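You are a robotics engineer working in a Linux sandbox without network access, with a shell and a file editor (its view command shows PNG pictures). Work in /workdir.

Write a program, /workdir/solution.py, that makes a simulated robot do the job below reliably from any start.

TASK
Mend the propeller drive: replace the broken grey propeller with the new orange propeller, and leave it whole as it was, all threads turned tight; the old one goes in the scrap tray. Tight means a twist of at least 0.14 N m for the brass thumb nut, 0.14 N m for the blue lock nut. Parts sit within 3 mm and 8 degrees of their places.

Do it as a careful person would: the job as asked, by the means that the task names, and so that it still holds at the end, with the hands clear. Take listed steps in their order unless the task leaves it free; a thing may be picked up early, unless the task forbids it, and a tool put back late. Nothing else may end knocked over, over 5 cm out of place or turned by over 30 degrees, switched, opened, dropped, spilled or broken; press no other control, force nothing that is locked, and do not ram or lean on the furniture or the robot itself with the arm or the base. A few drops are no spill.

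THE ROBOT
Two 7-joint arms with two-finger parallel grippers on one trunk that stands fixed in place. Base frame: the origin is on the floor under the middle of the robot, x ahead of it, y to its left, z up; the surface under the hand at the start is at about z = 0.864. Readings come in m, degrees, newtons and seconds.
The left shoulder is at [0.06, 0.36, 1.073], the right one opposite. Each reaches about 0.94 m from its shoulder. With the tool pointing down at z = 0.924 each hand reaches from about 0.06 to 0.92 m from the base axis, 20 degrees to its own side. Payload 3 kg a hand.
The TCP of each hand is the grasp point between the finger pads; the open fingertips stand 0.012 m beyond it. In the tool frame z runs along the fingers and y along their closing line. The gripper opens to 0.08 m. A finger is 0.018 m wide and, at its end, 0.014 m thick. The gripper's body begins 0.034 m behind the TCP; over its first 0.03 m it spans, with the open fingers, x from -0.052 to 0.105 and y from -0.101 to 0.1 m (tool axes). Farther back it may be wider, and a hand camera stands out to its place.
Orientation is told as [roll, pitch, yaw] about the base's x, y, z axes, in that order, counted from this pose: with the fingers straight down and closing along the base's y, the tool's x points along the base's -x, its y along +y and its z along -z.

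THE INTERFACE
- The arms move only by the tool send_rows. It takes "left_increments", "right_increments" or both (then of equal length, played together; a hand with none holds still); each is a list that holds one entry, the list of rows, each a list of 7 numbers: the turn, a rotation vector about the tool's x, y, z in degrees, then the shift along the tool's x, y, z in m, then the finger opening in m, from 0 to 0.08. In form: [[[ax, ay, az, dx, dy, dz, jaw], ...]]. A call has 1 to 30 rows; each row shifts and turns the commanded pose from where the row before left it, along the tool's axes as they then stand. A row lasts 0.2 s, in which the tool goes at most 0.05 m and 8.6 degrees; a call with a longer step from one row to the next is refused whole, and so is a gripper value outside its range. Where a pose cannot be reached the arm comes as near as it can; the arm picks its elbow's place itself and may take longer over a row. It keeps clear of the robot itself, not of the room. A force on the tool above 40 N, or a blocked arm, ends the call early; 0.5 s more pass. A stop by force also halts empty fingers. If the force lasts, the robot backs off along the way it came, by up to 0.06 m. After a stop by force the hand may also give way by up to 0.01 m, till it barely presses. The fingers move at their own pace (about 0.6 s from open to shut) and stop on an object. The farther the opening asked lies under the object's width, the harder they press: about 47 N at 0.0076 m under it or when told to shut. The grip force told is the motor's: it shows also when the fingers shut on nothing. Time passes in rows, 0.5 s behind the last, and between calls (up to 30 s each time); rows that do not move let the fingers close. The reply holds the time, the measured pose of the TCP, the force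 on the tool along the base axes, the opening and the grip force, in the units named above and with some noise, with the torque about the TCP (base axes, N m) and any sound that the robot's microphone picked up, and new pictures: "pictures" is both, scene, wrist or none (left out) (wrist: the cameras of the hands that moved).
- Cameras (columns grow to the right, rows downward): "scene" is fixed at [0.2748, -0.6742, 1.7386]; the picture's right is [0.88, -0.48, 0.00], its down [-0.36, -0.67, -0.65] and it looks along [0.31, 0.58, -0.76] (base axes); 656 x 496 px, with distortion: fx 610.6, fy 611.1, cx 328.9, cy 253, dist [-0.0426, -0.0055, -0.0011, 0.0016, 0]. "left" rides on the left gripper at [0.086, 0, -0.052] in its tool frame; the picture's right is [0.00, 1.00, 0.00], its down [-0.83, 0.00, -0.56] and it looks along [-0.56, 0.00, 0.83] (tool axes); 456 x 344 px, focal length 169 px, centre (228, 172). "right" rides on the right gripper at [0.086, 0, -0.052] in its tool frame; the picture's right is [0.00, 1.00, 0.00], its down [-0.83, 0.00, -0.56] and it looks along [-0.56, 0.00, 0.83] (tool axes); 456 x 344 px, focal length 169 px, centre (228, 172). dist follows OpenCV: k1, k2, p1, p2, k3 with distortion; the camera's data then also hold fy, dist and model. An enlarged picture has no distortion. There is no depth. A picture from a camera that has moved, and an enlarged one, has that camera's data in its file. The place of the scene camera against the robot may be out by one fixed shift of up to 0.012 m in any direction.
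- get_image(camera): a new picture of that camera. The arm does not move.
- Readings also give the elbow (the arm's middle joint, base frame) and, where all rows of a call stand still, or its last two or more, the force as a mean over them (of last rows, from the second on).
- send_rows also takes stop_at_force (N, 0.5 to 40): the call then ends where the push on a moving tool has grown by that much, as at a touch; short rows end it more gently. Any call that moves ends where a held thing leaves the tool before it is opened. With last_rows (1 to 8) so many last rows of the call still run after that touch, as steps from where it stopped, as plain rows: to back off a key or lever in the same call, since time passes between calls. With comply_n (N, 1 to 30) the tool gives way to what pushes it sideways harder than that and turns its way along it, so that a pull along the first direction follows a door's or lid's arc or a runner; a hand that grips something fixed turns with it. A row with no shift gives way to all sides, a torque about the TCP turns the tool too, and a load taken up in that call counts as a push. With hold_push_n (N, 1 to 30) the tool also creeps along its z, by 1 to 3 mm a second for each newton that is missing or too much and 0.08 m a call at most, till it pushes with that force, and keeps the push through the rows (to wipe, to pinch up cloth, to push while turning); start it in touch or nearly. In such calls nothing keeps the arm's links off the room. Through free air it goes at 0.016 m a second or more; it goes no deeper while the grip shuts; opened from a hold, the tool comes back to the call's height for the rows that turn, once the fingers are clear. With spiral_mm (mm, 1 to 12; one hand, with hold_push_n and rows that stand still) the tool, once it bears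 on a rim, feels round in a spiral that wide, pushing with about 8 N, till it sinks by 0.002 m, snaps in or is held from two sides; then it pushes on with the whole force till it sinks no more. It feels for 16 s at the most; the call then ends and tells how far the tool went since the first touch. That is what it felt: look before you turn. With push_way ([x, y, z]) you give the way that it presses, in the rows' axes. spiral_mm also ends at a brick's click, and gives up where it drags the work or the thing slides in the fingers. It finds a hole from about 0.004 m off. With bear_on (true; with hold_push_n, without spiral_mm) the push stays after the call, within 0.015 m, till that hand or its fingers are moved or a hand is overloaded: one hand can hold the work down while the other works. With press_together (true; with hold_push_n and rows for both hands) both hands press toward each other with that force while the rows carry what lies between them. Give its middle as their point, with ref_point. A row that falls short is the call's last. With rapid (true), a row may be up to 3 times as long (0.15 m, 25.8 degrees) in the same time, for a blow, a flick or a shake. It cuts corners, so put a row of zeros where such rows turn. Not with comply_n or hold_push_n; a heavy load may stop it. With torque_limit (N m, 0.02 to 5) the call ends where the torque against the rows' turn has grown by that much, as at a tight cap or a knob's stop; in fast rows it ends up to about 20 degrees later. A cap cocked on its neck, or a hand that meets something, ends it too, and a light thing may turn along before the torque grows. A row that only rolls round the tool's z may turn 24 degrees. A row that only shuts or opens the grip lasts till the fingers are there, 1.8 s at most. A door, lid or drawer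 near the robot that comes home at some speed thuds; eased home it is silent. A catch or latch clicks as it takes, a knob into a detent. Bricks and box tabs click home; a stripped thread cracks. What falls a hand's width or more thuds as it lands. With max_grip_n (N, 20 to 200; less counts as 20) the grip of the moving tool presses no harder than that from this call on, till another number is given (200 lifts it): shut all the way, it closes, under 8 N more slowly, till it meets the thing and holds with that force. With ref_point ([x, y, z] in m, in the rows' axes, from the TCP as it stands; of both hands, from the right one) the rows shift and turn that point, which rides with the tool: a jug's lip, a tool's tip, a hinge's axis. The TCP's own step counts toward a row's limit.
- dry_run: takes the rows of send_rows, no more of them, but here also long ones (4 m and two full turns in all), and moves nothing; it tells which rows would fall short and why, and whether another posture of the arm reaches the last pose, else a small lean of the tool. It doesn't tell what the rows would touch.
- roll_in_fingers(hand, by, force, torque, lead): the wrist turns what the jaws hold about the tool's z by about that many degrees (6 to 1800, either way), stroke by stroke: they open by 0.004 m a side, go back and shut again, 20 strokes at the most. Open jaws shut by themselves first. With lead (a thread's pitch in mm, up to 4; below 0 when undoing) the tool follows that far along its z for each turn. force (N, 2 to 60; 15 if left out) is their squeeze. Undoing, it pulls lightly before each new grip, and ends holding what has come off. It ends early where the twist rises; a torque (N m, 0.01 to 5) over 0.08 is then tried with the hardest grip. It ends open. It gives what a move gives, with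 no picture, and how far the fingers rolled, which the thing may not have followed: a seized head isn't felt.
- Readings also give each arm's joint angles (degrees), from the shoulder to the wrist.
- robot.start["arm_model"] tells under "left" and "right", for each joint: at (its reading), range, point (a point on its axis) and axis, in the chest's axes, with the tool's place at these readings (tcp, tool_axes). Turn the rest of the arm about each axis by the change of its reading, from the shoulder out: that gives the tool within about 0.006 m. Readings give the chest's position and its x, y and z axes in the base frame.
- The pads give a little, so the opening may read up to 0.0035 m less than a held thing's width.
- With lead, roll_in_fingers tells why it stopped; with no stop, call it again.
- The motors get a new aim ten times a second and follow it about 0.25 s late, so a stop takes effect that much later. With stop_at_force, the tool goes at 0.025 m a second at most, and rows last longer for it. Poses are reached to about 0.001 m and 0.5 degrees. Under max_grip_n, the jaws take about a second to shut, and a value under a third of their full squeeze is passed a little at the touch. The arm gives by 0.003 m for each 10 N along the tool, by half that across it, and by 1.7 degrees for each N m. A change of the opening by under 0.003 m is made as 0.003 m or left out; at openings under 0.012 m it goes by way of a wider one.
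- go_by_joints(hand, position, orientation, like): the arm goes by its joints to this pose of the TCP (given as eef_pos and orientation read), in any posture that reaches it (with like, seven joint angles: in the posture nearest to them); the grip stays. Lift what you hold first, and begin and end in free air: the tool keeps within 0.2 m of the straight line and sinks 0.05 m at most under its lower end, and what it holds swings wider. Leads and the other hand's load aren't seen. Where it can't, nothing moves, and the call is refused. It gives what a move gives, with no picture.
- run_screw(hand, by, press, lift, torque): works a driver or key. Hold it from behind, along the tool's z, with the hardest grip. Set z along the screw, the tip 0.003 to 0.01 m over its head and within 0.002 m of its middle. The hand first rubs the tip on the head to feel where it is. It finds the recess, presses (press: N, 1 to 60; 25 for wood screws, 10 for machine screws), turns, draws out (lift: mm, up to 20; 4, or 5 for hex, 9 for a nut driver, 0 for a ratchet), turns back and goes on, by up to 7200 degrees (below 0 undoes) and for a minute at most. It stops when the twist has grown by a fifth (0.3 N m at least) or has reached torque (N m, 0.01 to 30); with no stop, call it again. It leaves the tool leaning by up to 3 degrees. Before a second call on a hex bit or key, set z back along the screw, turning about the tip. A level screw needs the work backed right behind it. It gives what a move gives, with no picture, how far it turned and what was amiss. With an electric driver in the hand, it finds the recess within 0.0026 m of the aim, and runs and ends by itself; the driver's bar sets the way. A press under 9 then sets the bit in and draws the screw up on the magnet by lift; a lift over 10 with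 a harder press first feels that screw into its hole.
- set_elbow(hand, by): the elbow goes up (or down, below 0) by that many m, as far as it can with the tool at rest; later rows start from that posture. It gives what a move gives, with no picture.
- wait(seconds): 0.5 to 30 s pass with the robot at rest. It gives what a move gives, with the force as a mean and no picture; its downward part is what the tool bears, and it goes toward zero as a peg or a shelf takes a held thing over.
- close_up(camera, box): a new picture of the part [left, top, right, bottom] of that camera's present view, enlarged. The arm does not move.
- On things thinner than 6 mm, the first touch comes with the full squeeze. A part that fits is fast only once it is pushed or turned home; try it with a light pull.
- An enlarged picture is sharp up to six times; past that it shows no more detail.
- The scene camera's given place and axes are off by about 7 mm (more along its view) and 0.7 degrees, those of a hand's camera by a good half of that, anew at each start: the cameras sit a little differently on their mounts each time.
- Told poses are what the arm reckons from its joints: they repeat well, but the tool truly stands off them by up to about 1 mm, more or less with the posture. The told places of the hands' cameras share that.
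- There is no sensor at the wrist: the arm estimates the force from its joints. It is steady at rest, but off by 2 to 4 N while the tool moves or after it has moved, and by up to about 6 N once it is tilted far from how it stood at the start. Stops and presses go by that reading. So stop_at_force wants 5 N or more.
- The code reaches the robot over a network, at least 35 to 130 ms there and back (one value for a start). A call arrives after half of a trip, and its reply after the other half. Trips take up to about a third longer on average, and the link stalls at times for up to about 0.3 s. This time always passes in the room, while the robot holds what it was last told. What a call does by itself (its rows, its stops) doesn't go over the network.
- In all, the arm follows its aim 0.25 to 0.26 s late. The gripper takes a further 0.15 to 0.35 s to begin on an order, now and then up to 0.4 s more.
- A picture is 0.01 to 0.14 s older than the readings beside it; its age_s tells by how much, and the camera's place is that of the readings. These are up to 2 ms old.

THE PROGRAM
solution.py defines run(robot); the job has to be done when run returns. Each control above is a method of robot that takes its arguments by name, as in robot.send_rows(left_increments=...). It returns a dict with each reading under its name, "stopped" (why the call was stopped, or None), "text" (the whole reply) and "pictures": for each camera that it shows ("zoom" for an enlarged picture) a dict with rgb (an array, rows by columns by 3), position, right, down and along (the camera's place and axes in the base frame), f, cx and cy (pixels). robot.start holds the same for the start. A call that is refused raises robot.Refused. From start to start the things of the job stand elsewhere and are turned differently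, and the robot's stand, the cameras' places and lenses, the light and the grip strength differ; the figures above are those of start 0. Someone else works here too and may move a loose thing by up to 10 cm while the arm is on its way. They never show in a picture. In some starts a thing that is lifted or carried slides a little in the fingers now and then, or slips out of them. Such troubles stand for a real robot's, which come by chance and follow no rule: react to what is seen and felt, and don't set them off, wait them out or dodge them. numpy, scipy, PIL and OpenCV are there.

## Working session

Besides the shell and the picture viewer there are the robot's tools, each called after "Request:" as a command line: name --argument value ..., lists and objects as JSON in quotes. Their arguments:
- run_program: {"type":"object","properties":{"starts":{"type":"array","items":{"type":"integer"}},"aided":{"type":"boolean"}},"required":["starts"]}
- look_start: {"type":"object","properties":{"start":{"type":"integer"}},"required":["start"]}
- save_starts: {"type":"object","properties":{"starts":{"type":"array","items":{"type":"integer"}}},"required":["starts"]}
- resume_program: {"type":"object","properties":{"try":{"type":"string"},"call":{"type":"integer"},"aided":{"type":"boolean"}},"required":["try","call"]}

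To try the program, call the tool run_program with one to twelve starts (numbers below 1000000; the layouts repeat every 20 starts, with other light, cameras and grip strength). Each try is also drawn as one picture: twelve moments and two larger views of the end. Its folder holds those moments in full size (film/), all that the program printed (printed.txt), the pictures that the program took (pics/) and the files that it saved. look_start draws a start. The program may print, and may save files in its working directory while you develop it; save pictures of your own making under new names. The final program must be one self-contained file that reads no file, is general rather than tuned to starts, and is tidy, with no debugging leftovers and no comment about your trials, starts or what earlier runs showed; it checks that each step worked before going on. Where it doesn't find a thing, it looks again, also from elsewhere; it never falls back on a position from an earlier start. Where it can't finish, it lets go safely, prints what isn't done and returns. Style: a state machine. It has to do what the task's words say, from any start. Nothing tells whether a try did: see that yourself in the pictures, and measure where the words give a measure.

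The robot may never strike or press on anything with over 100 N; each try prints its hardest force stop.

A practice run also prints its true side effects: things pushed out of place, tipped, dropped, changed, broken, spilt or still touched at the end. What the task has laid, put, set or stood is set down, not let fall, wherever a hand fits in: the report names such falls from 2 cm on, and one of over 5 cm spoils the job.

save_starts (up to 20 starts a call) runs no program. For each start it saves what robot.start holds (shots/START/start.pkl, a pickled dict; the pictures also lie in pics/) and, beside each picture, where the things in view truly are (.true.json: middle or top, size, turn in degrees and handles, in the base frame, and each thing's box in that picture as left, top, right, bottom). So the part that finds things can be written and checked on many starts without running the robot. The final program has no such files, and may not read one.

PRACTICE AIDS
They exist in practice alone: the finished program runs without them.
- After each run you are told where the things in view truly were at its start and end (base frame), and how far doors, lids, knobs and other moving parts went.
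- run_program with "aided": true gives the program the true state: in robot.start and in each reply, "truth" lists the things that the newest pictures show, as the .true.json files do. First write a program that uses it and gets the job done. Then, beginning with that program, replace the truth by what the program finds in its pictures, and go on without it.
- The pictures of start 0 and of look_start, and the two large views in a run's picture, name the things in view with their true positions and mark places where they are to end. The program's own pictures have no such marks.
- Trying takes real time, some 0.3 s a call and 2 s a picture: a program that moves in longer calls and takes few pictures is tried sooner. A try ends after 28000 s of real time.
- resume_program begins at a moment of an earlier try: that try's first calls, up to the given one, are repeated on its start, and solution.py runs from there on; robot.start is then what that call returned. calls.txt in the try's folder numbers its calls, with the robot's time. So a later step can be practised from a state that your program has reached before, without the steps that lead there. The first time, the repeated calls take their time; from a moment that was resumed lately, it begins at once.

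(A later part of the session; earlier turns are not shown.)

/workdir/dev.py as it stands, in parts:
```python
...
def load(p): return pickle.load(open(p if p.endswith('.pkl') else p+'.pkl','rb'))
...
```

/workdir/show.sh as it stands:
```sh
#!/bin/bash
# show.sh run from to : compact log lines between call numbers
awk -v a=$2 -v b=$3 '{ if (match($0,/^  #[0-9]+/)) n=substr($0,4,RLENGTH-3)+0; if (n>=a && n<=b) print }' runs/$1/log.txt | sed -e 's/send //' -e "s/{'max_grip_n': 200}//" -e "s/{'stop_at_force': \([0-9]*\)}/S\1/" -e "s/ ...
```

```bash
cd /workdir && for r in 019_start12 024_start28 024_start24 023_start20; do echo == $r; ./show.sh $r 0 3000 210 | awk '/STATE mount spinner/{f=1} f' | head -48; done
```

```text
== 019_start12
STATE mount spinner cone call 434
POSTURE [ 0.675 -0.03   1.077] [-90.   0.] room 0.023
#435 t772 l n19 p[0.676,-0.0314,1.0746] o[0.0,0.2,-90.3] F[1.2,0.2,-2.2] w0.0493 g43 J-52  
TRUE cone [0.676,-0.033,1.073] -90.0 1
#436 t774 l n5 p[0.6761,-0.0308,1.042] o[0.0,0.2,-90.3] F[-0.8,-0.8,-0.4] w0.0537 g43 J-52  
TRUE cone [0.676,-0.032,1.04] -90.0 0
#437 t777 l n11 p[0.6761,-0.0311,1.0165] o[0.0,0.2,-90.3] F[1.1,0.9,0.3] w0.0541 g43 J-52 S6 ['row 11: TOUCH']
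TRUE cone [0.676,-0.032,1.014] -90.0 0
#438 t778 l n2 p[0.676,-0.0311,1.0165] o[0.0,0.2,-90.3] F[-0.2,0.0,1.3] w0.0541 g43 J-52 S6 ['row 2: TOUCH']
#439 t779 l n1 p[0.676,-0.0311,1.0164] o[0.0,0.1,-90.3] F[-0.4,0.0,3.9] w0.0541 g43 J-52  
#440 t779 l n1 p[0.6761,-0.0312,1.0163] o[0.0,0.1,-90.3] F[-0.7,0.3,6.9] w0.0541 g43 J-52  
#441 t780 l n1 p[0.6762,-0.0314,1.0163] o[0.0,0.1,-90.3] F[-1.4,0.9,10.3] w0.0541 g43 J-52  
#442 t781 l n1 p[0.6762,-0.0314,1.0162] o[0.2,0.0,-90.3] F[-0.4,0.1,11.3] w0.0541 g43 J-52  
TRUE cone [0.676,-0.032,1.014] -90.0 1
#443 t782 l n1 p[0.6762,-0.0314,1.0161] o[0.3,-0.1,-90.3] F[-0.8,0.2,14.6] w0.0541 g43 J-52  
TRUE cone [0.676,-0.033,1.014] -90.0 1
#444 t783 l n1 p[0.676,-0.0312,1.0157] o[0.4,-0.1,-90.3] F[-1.4,0.7,17.6] w0.0541 g43 J-52  
#445 t783 l n1 p[0.6767,-0.0317,1.0146] o[0.1,-0.1,-90.3] F[-3.5,2.0,22.2] w0.0541 g44 J-52  
TRUE cone [0.677,-0.033,1.013] -90.0 0
#446 t784 l n1 p[0.6768,-0.0318,1.0146] o[0.2,-0.2,-90.3] F[0.6,0.2,21.9] w0.0541 g43 J-52  
#447 t785 l n1 p[0.677,-0.032,1.0145] o[0.2,-0.2,-90.3] F[1.1,1.6,25.7] w0.0541 g43 J-52  
#448 t786 l n1 p[0.6772,-0.0321,1.0145] o[0.2,-0.3,-90.3] F[3.7,0.7,29.3] w0.0541 g43 J-52  
TRUE cone [0.677,-0.033,1.013] -91.0 0
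#449 t787 l n5 p[0.6759,-0.0307,1.0149] o[0.0,0.2,-90.3] F[0.5,-0.3,1.7] w0.0541 g43 J-52  
TRUE cone [0.676,-0.032,1.013] -90.0 0
#450 t789 l n1 p[0.6759,-0.0307,1.0149] o[0.0,0.2,-90.3] F[0.4,-0.5,1.1] w0.0799 g0 J-52  
TRUE cone [0.676,-0.032,1.013] -91.0 0
#451 t790 l n3 p[0.6751,-0.0309,1.0354] o[0.0,0.2,-90.3] F[0.5,-0.8,-2.1] w0.0799 g0 J-52  
STATE seat spinner cone call 451
#452 t791 l n1 p[0.6752,-0.0308,1.0352] o[0.0,0.2,-90.3] F[0.4,-1.0,-2.3] w0.0799 g0 J-52  
#453 t791 l n1 p[0.6752,-0.0308,1.0352] o[0.0,0.2,-90.3] F[0.3,-1.1,-2.2] w0.0799 g0 J-52  
#454 t792 l n1 p[0.6752,-0.0306,1.0322] o[0.0,0.2,-90.3] F[0.5,-0.5,1.2] w0.0799 g0 J-52  
#455 t795 l n13 p[0.6756,-0.0307,1.0147] o[0.0,0.2,-90.3] F[0.5,-0.2,0.5] w0.0799 g0 J-52 S5 ['row 13: TOUCH']
#456 t797 l n4 p[0.6755,-0.0308,1.0147] o[0.0,0.2,-90.3] F[0.1,0.7,-0.4] w0.0799 g0 J-52 S5 ['row 3: TOUCH']
TOP spinner cone 1.0487 seated 1.049 shaft [ 0.675  -0.0302  0.976 ]
STATE next_step spinner cone call 456
STATE clear spinner cone call 456
#457 t798 l n3 p[0.675,-0.0312,1.1005] o[0.0,0.1,-90.3] F[-0.7,0.8,-0.1] w0.0799 g0 J-53  
#458 t799 l n4 p[0.6756,-0.0309,1.1012] o[-0.1,0.1,0.4] F[0.0,-2.2,-0.2] w0.0799 g0 J34  
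#459 t802 l n9 p[0.5011,0.3377,1.2251] o[0.3,0.2,0.1] F[-0.5,1.0,0.4] w0.0799 g0 J5  
#460 t804 r n1 p[0.5005,-0.3404,1.2234] o[0.2,0.0,0.2] F[-0.6,-0.1,-0.8] w0.0445 g0 J11  
lens [array([-3.5, 5.2,-1.1]),array([  5.9, -1.1,-13.7])]
== 024_start28
STATE mount spinner cone call 529
INJECTED DROP spinner cone
#530 t895 l n14 p[0.6704,0.2372,1.0966] o[-0.2,0.0,-90.1] F[-0.9,0.2,0.7] w0.0578 g0 J-76  ['heard: thud,thud']
TRUE cone [0.228,0.24,0.168] -84.0 62
#531 t897 l n1 p[0.6704,0.2373,1.0965] o[-0.2,0.0,-90.1] F[-0.9,0.2,0.5] w0.0000 g28 J-76  ['heard: thud,thud']
TRUE cone [0.391,0.25,0.024] -84.0 114
SETBACK the spinner cone slipped out of the fingers
STATE recover spinner cone call 531
#532 t898 l n1 p[0.6704,0.2373,1.0965] o[-0.2,0.0,-90.1] F[-1.0,0.2,0.6] w0.0797 g0 J-76  
TRUE cone [0.39,0.25,0.024] -83.0 117
#533 t899 r n1 p[0.5002,-0.3395,1.2236] o[0.1,0.0,-0.1] F[-0.6,2.3,1.0] w0.0436 g0 J7  
#534 t899 l n1 p[0.6703,0.2373,1.0965] o[-0.2,0.0,-90.1] F[-1.0,0.2,0.7] w0.0797 g0 J-76  
#535 t900 l n2 p[0.6704,0.2373,1.1438] o[-0.1,0.0,-90.1] F[-0.4,2.4,-0.2] w0.0797 g0 J-76  
#536 t902 l n4 p[0.6702,0.2368,1.1433] o[0.0,-0.1,0.4] F[-1.1,1.4,0.0] w0.0797 g0 J13  
#537 t903 l n1 p[0.6894,0.2371,1.1429] o[0.0,0.0,-0.2] F[-0.1,1.3,0.3] w0.0797 g0 J13  
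#538 close_up left p033_recover_spinner
LOCATE CONE_SHAPE [0.6647 0.2406 0.864 ] ang 0.0 col 0.53 edge 0.19
#539 close_up left p034_recover_spinner
LOCATE CONE_SHAPE [0.6662 0.244  0.8531] ang 0.0 col 0.00 edge 0.36
LYING [0.6546 0.2446 0.868 ] ang 189.8 col 0.00 edge 0.53 -> False False
#540 close_up left p035_recover_spinner
LOCATE CONE_SHAPE [0.6604 0.4527 0.868 ] ang 0.0 col 0.00 edge 0.35
#541 close_up left p036_recover_spinner
LOCATE CONE_SHAPE [0.6559 0.4337 0.8874] ang 0.0 col 0.00 edge 0.46
LYING [0.696 0.473 0.868] ang 270.2 col -0.00 edge 0.55 -> False False
#542 t910 l n8 p[0.6898,0.2365,1.1433] o[-0.1,0.1,179.5] F[-0.2,-0.1,0.0] w0.0797 g0 J-165  
#543 t910 l n1 p[0.6897,0.2369,1.1432] o[-0.1,0.1,-179.9] F[-0.1,0.7,-0.5] w0.0797 g0 J-164  
#544 close_up left p037_recover_spinner
LOCATE CONE_SHAPE [0.5227 0.2011 0.864 ] ang 0.0 col 0.26 edge 0.16
#545 close_up left p038_recover_spinner
LOCATE CONE_SHAPE [0.6599 0.2482 0.868 ] ang 0.0 col 0.00 edge 0.28
#546 close_up left p039_recover_spinner
LOCATE CONE_SHAPE [0.6273 0.2424 0.853 ] ang 0.0 col 0.00 edge 0.33
LYING [0.6601 0.2476 0.868 ] ang 343.5 col 0.00 edge 0.56 -> False False
#547 t914 l n5 p[0.6895,0.2366,1.1439] o[-0.2,-0.1,-59.4] F[0.4,2.2,1.3] w0.0797 g0 J-46  
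#548 t916 l n4 p[0.6895,0.3871,1.1438] o[-0.2,-0.2,-60.1] F[-0.1,1.2,1.1] w0.0797 g0 J-61  
#549 close_up left p040_recover_spinner
LOCATE CONE_SHAPE [0.526  0.2513 0.864 ] ang 0.0 col 0.49 edge 0.04
#550 close_up left p041_recover_spinner
LOCATE CONE_SHAPE [0.5047 0.2396 0.8214] ang 0.0 col 0.22 edge 0.16
LYING [0.5268 0.2758 0.864 ] ang 67.6 col 0.43 edge 0.25 -> False False
#551 close_up left p042_recover_spinner
LOCATE CONE_SHAPE [0.6653 0.388  0.868 ] ang 0.0 col 0.00 edge 0.28
#552 close_up left p043_recover_spinner
LOCATE CONE_SHAPE [0.6636 0.3987 0.8751] ang 0.0 col 0.00 edge 0.42
LYING [0.6624 0.4052 0.868 ] ang 273.0 col 0.00 edge 0.39 -> False False
#553 t923 l n5 p[0.6898,0.388,1.1439] o[0.1,0.0,60.4] F[-0.1,0.1,-0.2] w0.0797 g0 J58  
#554 t925 l n7 p[0.6897,0.087,1.1436] o[0.2,-0.1,60.1] F[-1.0,2.1,-0.2] w0.0797 g0 J86  
== 024_start24
STATE mount spinner cone call 450
#451 t800 l n20 p[0.675,0.0198,1.097] o[0.2,-0.1,-90.7] F[-1.1,0.1,-1.6] w0.0494 g43 J-57  
TRUE cone [0.674,0.02,1.093] -90.0 0
INJECTED DROP spinner cone
#452 t802 l n2 p[0.6748,0.0195,1.0825] o[0.2,-0.1,-90.7] F[-1.5,0.2,1.0] w0.0574 g0 J-57  
TRUE cone [0.673,0.017,1.013] -89.0 0
#453 t803 l n1 p[0.6748,0.0195,1.0825] o[0.2,-0.1,-90.7] F[-1.7,0.1,1.0] w0.0000 g34 J-57  
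SETBACK the spinner cone slipped out of the fingers
STATE recover spinner cone call 453
#454 t805 l n1 p[0.6748,0.0195,1.0825] o[0.2,-0.1,-90.7] F[-1.6,0.3,1.3] w0.0798 g0 J-57  
#455 t806 r n1 p[0.5005,-0.3397,1.2237] o[0.1,0.2,-0.2] F[0.4,2.1,-1.1] w0.0445 g0 J13  
#456 t806 l n1 p[0.6748,0.0195,1.0825] o[0.2,-0.1,-90.7] F[-1.7,-0.1,1.3] w0.0798 g0 J-57  
#457 t807 l n1 p[0.6748,0.0195,1.0825] o[0.2,-0.1,-90.7] F[-1.6,0.2,1.2] w0.0798 g0 J-57  
#458 t808 l n1 p[0.6748,0.0195,1.0825] o[0.2,-0.1,-90.7] F[-1.5,0.1,1.2] w0.0798 g0 J-57  
#459 t814 l n30 p[0.6754,0.0193,1.0227] o[0.2,-0.1,-90.7] F[-1.7,-0.9,-0.2] w0.0798 g0 J-56 S5 
#460 t816 l n7 p[0.6749,0.0193,1.017] o[0.2,-0.1,-90.7] F[-0.8,-0.2,-0.1] w0.0798 g0 J-56 S5 ['row 6: TOUCH']
#461 t817 l n4 p[0.6749,0.0191,1.0169] o[0.2,-0.1,-90.7] F[-0.5,-0.2,0.0] w0.0798 g0 J-56 S5 ['row 3: TOUCH']
TOP spinner cone 1.0509 seated 1.0509 shaft [0.6753 0.0197 0.976 ]
STATE seat spinner cone call 461
#462 t818 l n1 p[0.6749,0.0191,1.0169] o[0.2,-0.1,-90.7] F[-0.4,-0.4,-0.2] w0.0798 g0 J-56  
#463 t819 l n1 p[0.675,0.0191,1.0169] o[0.2,-0.1,-90.7] F[-0.3,-0.4,-0.3] w0.0798 g0 J-56  
#464 t820 l n4 p[0.6754,0.0194,1.0169] o[0.2,-0.1,-90.7] F[0.1,-0.7,-0.6] w0.0798 g0 J-56 S5 ['row 3: TOUCH']
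TRUE cone [0.673,0.018,1.013] -89.0 0
#465 t821 l n4 p[0.6755,0.0192,1.0169] o[0.2,-0.1,-90.7] F[1.0,-0.9,-0.7] w0.0798 g0 J-56 S5 ['row 3: TOUCH']
TOP spinner cone 1.0509 seated 1.0509 shaft [0.6753 0.0197 0.976 ]
STATE next_step spinner cone call 465
STATE clear spinner cone call 465
#466 t823 l n3 p[0.675,0.0191,1.102] o[-0.1,0.0,-90.7] F[-1.4,0.2,-0.1] w0.0798 g0 J-57  
#467 t824 l n4 p[0.6751,0.0193,1.1029] o[0.0,-0.1,0.5] F[-0.5,0.1,0.2] w0.0798 g0 J31  
#468 t826 l n9 p[0.4996,0.3391,1.2236] o[-0.1,-0.3,-0.1] F[-1.2,0.1,0.3] w0.0798 g0 J5  
#469 t827 r n1 p[0.5005,-0.3399,1.2237] o[0.1,0.2,-0.2] F[-1.4,2.9,-1.0] w0.0445 g0 J13  
lens [array([ 5.1, 0.6,-5.5]),array([-3.7, 3.5, 1.7])]
== 023_start20
STATE mount spinner cone call 485
POSTURE [0.675 0.02  1.077] [-91.   0.] room 0.046
#486 t836 l n20 p[0.6751,0.0193,1.0757] o[-0.1,-0.1,-90.6] F[-3.2,2.4,2.2] w0.0493 g42 J-56  
TRUE cone [0.675,0.019,1.074] -90.0 1
#487 t838 l n5 p[0.6752,0.0202,1.0432] o[-0.1,-0.1,-90.6] F[-2.4,1.8,0.5] w0.0539 g42 J-56  
TRUE cone [0.675,0.02,1.041] -90.0 0
#488 t841 l n11 p[0.6753,0.0198,1.017] o[-0.1,-0.1,-90.6] F[-4.0,2.4,5.1] w0.0541 g42 J-56 S6 ['row 11: TOUCH']
TRUE cone [0.675,0.019,1.015] -90.0 1
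#489 t842 l n2 p[0.6753,0.0198,1.017] o[-0.1,-0.1,-90.6] F[-2.8,2.6,3.3] w0.0541 g42 J-56 S6 ['row 2: TOUCH']
#490 t843 l n1 p[0.6753,0.0199,1.0169] o[0.0,-0.1,-90.6] F[-3.4,3.1,6.2] w0.0541 g42 J-56  
TRUE cone [0.675,0.019,1.014] -90.0 0
#491 t843 l n1 p[0.6753,0.0199,1.0168] o[0.1,-0.2,-90.6] F[-4.2,3.8,9.3] w0.0541 g41 J-56  
#492 t844 l n1 p[0.6754,0.0199,1.0167] o[0.1,-0.2,-90.6] F[-4.8,4.2,12.6] w0.0541 g42 J-56  
#493 t845 l n1 p[0.6755,0.0199,1.0167] o[0.1,-0.2,-90.6] F[-5.6,4.7,15.6] w0.0541 g42 J-56  
TRUE cone [0.676,0.019,1.014] -90.0 0
#494 t846 l n1 p[0.6755,0.0199,1.0166] o[0.2,-0.2,-90.6] F[-6.2,5.2,18.9] w0.0541 g42 J-56  
#495 t846 l n1 p[0.6756,0.0199,1.0165] o[0.2,-0.2,-90.6] F[-6.9,5.3,22.1] w0.0541 g42 J-56  
#496 t847 l n1 p[0.6748,0.0207,1.0158] o[0.3,-0.2,-90.6] F[-7.0,6.7,23.6] w0.0541 g42 J-56  ['heard: snap']
TRUE cone [0.675,0.02,1.013] -90.0 0
#497 t848 l n4 p[0.6748,0.0207,1.0158] o[0.2,-0.1,-90.6] F[-3.0,3.3,0.8] w0.0541 g41 J-56  
#498 t850 l n1 p[0.6752,0.0204,1.0167] o[-0.1,0.3,-90.6] F[-2.3,3.0,0.1] w0.0801 g0 J-56  
#499 t851 l n3 p[0.6747,0.0199,1.036] o[-0.1,0.3,-90.7] F[-0.4,2.1,0.2] w0.0801 g0 J-56  
STATE seat spinner cone call 499
#500 t852 l n1 p[0.6748,0.0199,1.036] o[-0.1,0.3,-90.6] F[-0.2,1.9,0.2] w0.0801 g0 J-56  
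#501 t852 l n1 p[0.6748,0.0199,1.036] o[-0.1,0.3,-90.6] F[-0.4,1.7,0.2] w0.0801 g0 J-56  
#502 t853 l n1 p[0.6748,0.0199,1.0318] o[-0.1,0.3,-90.6] F[-3.8,2.1,4.0] w0.0801 g0 J-56  
#503 t856 l n12 p[0.6752,0.0196,1.0155] o[-0.1,0.3,-90.6] F[-2.2,-0.1,2.7] w0.0801 g0 J-56 S5 ['row 10: TOUCH']
#504 t857 l n4 p[0.6754,0.0196,1.0155] o[-0.1,0.3,-90.6] F[-2.8,2.4,1.6] w0.0801 g0 J-56 S5 ['row 3: TOUCH']
TOP spinner cone 1.0495 seated 1.0495 shaft [0.6749 0.0196 0.976 ]
STATE next_step spinner cone call 504
STATE clear spinner cone call 504
#505 t858 l n3 p[0.6751,0.0198,1.1013] o[-0.1,0.2,-90.6] F[-2.9,2.7,0.4] w0.0801 g0 J-56  
#506 t859 l n4 p[0.6746,0.0193,1.1013] o[0.1,0.1,0.6] F[-1.0,3.1,0.5] w0.0801 g0 J32  
#507 t862 l n9 p[0.5,0.3403,1.224] o[-0.1,0.0,0.1] F[-2.1,3.3,2.7] w0.0801 g0 J4  
#508 t862 r n1 p[0.5001,-0.3399,1.224] o[0.0,-0.2,0.2] F[-0.8,0.0,-0.6] w0.0435 g0 J0  
lens [array([-1.1, 2.9,-6.6]),array([-0.1,-3.9, 1.2])]
```

```bash
cd /workdir && ls runs/019_start12 | grep -v pkl; ls runs/024_start24 | grep -v pkl; cat runs/019_start12/printed.txt; tail -5 runs/019_start12/calls.txt; ./show.sh 019_start12 18 30 200; ./show.sh 024_start24 18 30 200
```

```text
calls.txt
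film
film.png
log.txt
pics
printed.txt
solution.py
calls.txt
film
film.png
log.txt
pics
printed.txt
solution.py
The propeller is replaced.
456 796.7 s send_rows
457 797.9 s send_rows
458 799.3 s send_rows
459 802.5 s send_rows
460 804.0 s send_rows
#18 close_up left p007_measure
LOCATE BLADES_SHAPE [ 0.6758 -0.0281  0.976 ] ang 89.6 col 0.98 edge 0.82
STATE next_step None call 18
STATE take_off spinner cone call 18
#19 t27 l n4 p[0.671,-0.0363,1.1061] o[-0.1,0.1,-90.8] F[0.0,0.3,0.1] w0.0799 g0 J-51  
#20 t28 l n1 p[0.6747,-0.0314,1.0815] o[-0.1,0.1,-90.3] F[1.5,0.1,0.0] w0.0799 g0 J-50  
#21 t29 l n1 p[0.6751,-0.0311,1.0812] o[-0.1,0.1,-90.3] F[1.1,-0.4,-0.2] w0.0799 g0 J-50  
#22 t30 l n3 p[0.6751,-0.0312,1.0251] o[-0.1,0.1,-90.3] F[0.0,-2.8,2.3] w0.0799 g0 J-49  
#23 t32 l n9 p[0.6757,-0.0311,1.015] o[-0.1,0.1,-90.3] F[2.1,-0.3,1.6] w0.0799 g0 J-49 S5 ['row 8: TOUCH']
#24 t34 l n4 p[0.6757,-0.0313,1.015] o[-0.1,0.1,-90.3] F[-0.5,-0.3,1.6] w0.0799 g0 J-49 S5 ['row 3: TOUCH']
TOP spinner cone 1.0490 seated None shaft [ 0.6755 -0.0305  0.976 ]
#25 t35 l n1 p[0.6752,-0.0313,1.015] o[-0.2,0.1,-90.3] F[-3.9,-0.7,2.3] w0.0541 g43 J-49  
#26 t38 l n8 p[0.6756,-0.0307,1.0289] o[-0.2,0.1,-90.3] F[0.5,1.8,0.2] w0.0541 g43 J-49  ['heard: pop']
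TRUE cone [0.675,-0.03,1.027] -90.0 0
#27 t39 l n5 p[0.6753,-0.0302,1.0762] o[-0.2,0.1,-90.3] F[-0.3,0.3,0.2] w0.0541 g43 J-50  
TRUE cone [0.675,-0.029,1.074] -90.0 0
STATE park spinner cone call 27
POSTURE [0.72  0.568 0.904] [-90.   0.] room 0.066
#28 t44 l n19 p[0.7203,0.5683,0.9254] o[-0.1,-0.1,-90.0] F[0.4,1.5,0.9] w0.0541 g43 J-101  
TRUE cone [0.72,0.569,0.924] -90.0 0
#29 t47 l n15 p[0.7209,0.5679,0.9028] o[-0.1,-0.1,-90.1] F[1.8,-2.2,2.5] w0.0541 g43 J-100 S5 ['row 14: TOUCH']
TRUE cone [0.721,0.569,0.901] -90.0 0
#30 t48 l n4 p[0.7209,0.5678,0.9028] o[-0.1,-0.1,-90.1] F[0.7,-0.3,2.5] w0.0541 g43 J-100 S5 ['row 3: TOUCH']
#18 close_up left p007_measure
LOCATE BLADES_SHAPE [0.676  0.0205 0.976 ] ang 89.5 col 0.99 edge 0.77
STATE next_step None call 18
STATE take_off spinner cone call 18
#19 t32 l n4 p[0.6769,0.0203,1.1057] o[0.0,0.0,-90.8] F[0.3,0.0,-0.5] w0.0802 g0 J-55  
#20 t32 l n1 p[0.6759,0.0187,1.1058] o[0.0,0.0,-90.5] F[0.3,0.1,0.5] w0.0802 g0 J-54  
#21 t33 l n1 p[0.6759,0.0187,1.1058] o[0.0,0.0,-90.5] F[0.4,0.2,0.3] w0.0802 g0 J-54  
#22 t35 l n5 p[0.6762,0.0191,1.0231] o[0.0,0.0,-90.5] F[-1.1,-0.5,0.0] w0.0802 g0 J-54  
#23 t37 l n8 p[0.6765,0.0192,1.0169] o[0.0,-0.1,-90.5] F[-1.6,-0.3,0.7] w0.0802 g0 J-53 S5 ['row 6: TOUCH']
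#24 t38 l n5 p[0.6766,0.0191,1.0169] o[0.0,-0.1,-90.5] F[-2.5,0.7,0.9] w0.0802 g0 J-53 S5 ['row 3: TOUCH']
TOP spinner cone 1.0509 seated None shaft [0.6763 0.0196 0.976 ]
#25 t40 l n1 p[0.6752,0.0186,1.017] o[-0.2,-0.1,-90.5] F[-2.7,0.5,0.9] w0.0540 g43 J-54  
INJECTED DROP spinner cone
#26 t42 l n7 p[0.6755,0.0189,1.0289] o[-0.2,-0.1,-90.5] F[0.4,0.0,1.3] w0.0619 g0 J-54  ['heard: pop']
TRUE cone [0.675,0.02,1.014] -90.0 0
#27 t44 l n1 p[0.6755,0.019,1.0286] o[-0.2,-0.1,-90.5] F[0.3,0.0,1.4] w0.0490 g43 J-54  
#28 t46 l n7 p[0.6757,0.0195,1.0982] o[-0.2,-0.1,-90.5] F[-1.7,0.2,-0.4] w0.0490 g43 J-55  
TRUE cone [0.676,0.02,1.084] -90.0 0
STATE park spinner cone call 28
POSTURE [0.66  0.66  0.904] [-90.   0.] room 0.106
#29 t50 l n20 p[0.6591,0.6602,0.9456] o[-0.1,0.3,-90.0] F[-1.6,0.3,0.0] w0.0490 g43 J-114  
TRUE cone [0.658,0.661,0.932] -89.0 0
#30 t55 l n27 p[0.6589,0.6597,0.915] o[-0.1,0.3,-90.1] F[-0.5,-0.4,0.5] w0.0490 g43 J-113 S5 ['row 19: TOUCH']
TRUE cone [0.658,0.661,0.901] -90.0 0
```

```bash
cd /workdir && for d in runs/01[6789]_* runs/023_* runs/024_*; do echo "$d: $(grep -o "heard: [a-z, ]*" $d/log.txt | sort | uniq -c | tr '\n' ';')"; done
```

```text
runs/016_start2:       1 heard: pop;      1 heard: snap;
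runs/016_start3:       1 heard: pop;
runs/017_start3: 
runs/018_start10:       1 heard: pop;      1 heard: snap;
runs/018_start11:       1 heard: pop;
runs/018_start12:       1 heard: pop;
runs/018_start13:       1 heard: pop;      1 heard: thud;
runs/018_start16:       1 heard: pop;
runs/018_start17:       1 heard: pop;      1 heard: snap;
runs/018_start18:       1 heard: pop;      1 heard: snap;
runs/018_start4:       1 heard: pop;
runs/018_start6:       1 heard: pop;      1 heard: snap;
runs/018_start7:       1 heard: pop;      1 heard: thud;
runs/018_start8:       1 heard: pop;      1 heard: thud;
runs/018_start9:       1 heard: pop;      1 heard: snap;
runs/019_start12:       1 heard: pop;
runs/019_start7:       1 heard: pop;      1 heard: snap;
runs/023_start20:       1 heard: pop;      1 heard: snap;
runs/023_start21:       1 heard: pop;      1 heard: snap;
runs/023_start22:       1 heard: pop;      1 heard: snap;      1 heard: thud;
runs/023_start23:       1 heard: pop;      1 heard: snap;      1 heard: thud;
runs/023_start24:       1 heard: pop;      2 heard: thud;
runs/023_start25:       1 heard: pop;      1 heard: thud;
runs/024_start24:       1 heard: pop;
runs/024_start25:       1 heard: pop;      1 heard: thud;
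runs/024_start26:       1 heard: pop;      1 heard: thud;
runs/024_start27:       1 heard: pop;      1 heard: snap;      2 heard: thud;
runs/024_start28:       1 heard: pop;      2 heard: thud, thud;
runs/024_start29:       1 heard: pop;
runs/024_start30:       1 heard: pop;      2 heard: thud;
runs/024_start31:       1 heard: pop;      2 heard: thud;
```

```bash
cd /workdir && ls; ls shots | head -30; python3 - <<E
import json,glob
for s in range(20):
    f=glob.glob(f'shots/{s}/pics/*scene*.true.json')
    if not f: continue
    d=json.load(open(f[0])); d=d.get('things',d) if isinstance(d,dict) else d
    o={a['name']:a for a in d}
    if s==0: print([ (a['name'], a.get('centre') or a.get('top'), a.get('size')) for a in d])
    l=o.get('propeller leaflet'); n=o.get('new orange propeller')
    print(s, l and (l.get('centre'),l.get('yaw'),l.get('tilt')), n and (n['centre'], n['yaw']))
E
```

```text
__pycache__
build.sh
crop.py
dev.py
e1.py
e2.py
final.py
lib0.py
log.txt
mkx.py
mont.py
old
pics
pm.py
runs
shots
show.sh
slips.py
solution.py
src
start0
t2.py
t3.py
t4.py
t5.py
t6.py
t_cone.py
t_vis.py
tmp
v.png
x1.py
0
1
10
11
12
13
14
15
16
17
18
19
2
3
4
5
6
7
8
9
[('new orange propeller', [0.63, -0.28, 0.89], [0.254, 0.029, 0.012]), ('spinner cone', [0.675, 0.02, 1.013], [0.058, 0.058, 0.074]), ('broken grey propeller', [0.675, 0.038, 0.982], [0.217, 0.029, 0.012]), ('scrap tray', [0.645, 0.36, 0.868], [0.28, 0.09]), ('propeller leaflet', [0.784, -0.334, 0.997], [0.42, 0.193, 0.265]), ('scrap tray', [0.645, 0.36, 0.875], [0.29, 0.1, 0.022])]
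0 ([0.784, -0.334, 0.997], -93.0, 0) ([0.63, -0.28, 0.89], -90.0)
1 None ([0.63, -0.28, 0.89], -90.0)
2 None ([0.63, -0.28, 0.89], -90.0)
3 ([0.799, -0.313, 0.997], -85.0, 0) ([0.63, -0.28, 0.89], -90.0)
4 ([0.785, -0.324, 0.997], -85.0, 0) ([0.63, -0.28, 0.89], -90.0)
5 ([0.794, -0.389, 0.997], -85.0, 0) ([0.63, -0.33, 0.89], -90.0)
6 None ([0.63, -0.28, 0.89], -90.0)
7 ([0.793, -0.307, 0.997], -83.0, 0) ([0.63, -0.28, 0.89], -90.0)
8 None ([0.63, -0.28, 0.89], -90.0)
9 ([0.791, -0.315, 0.997], -84.0, 0) ([0.63, -0.28, 0.89], -90.0)
10 None ([0.63, -0.28, 0.89], -90.0)
11 ([0.801, -0.314, 0.997], -98.0, 0) ([0.63, -0.28, 0.89], -90.0)
12 ([0.8, -0.386, 0.997], -95.0, 0) ([0.63, -0.33, 0.89], -90.0)
13 ([0.806, -0.35, 0.997], -95.0, 0) ([0.63, -0.28, 0.89], -90.0)
14 None ([0.63, -0.28, 0.89], -90.0)
15 ([0.777, -0.329, 0.997], -93.0, 0) ([0.63, -0.28, 0.89], -90.0)
16 None ([0.63, -0.28, 0.89], -90.0)
17 None ([0.63, -0.33, 0.89], -90.0)
18 None ([0.63, -0.28, 0.89], -90.0)
19 ([0.774, -0.323, 0.997], -93.0, 0) ([0.63, -0.28, 0.89], -90.0)
```

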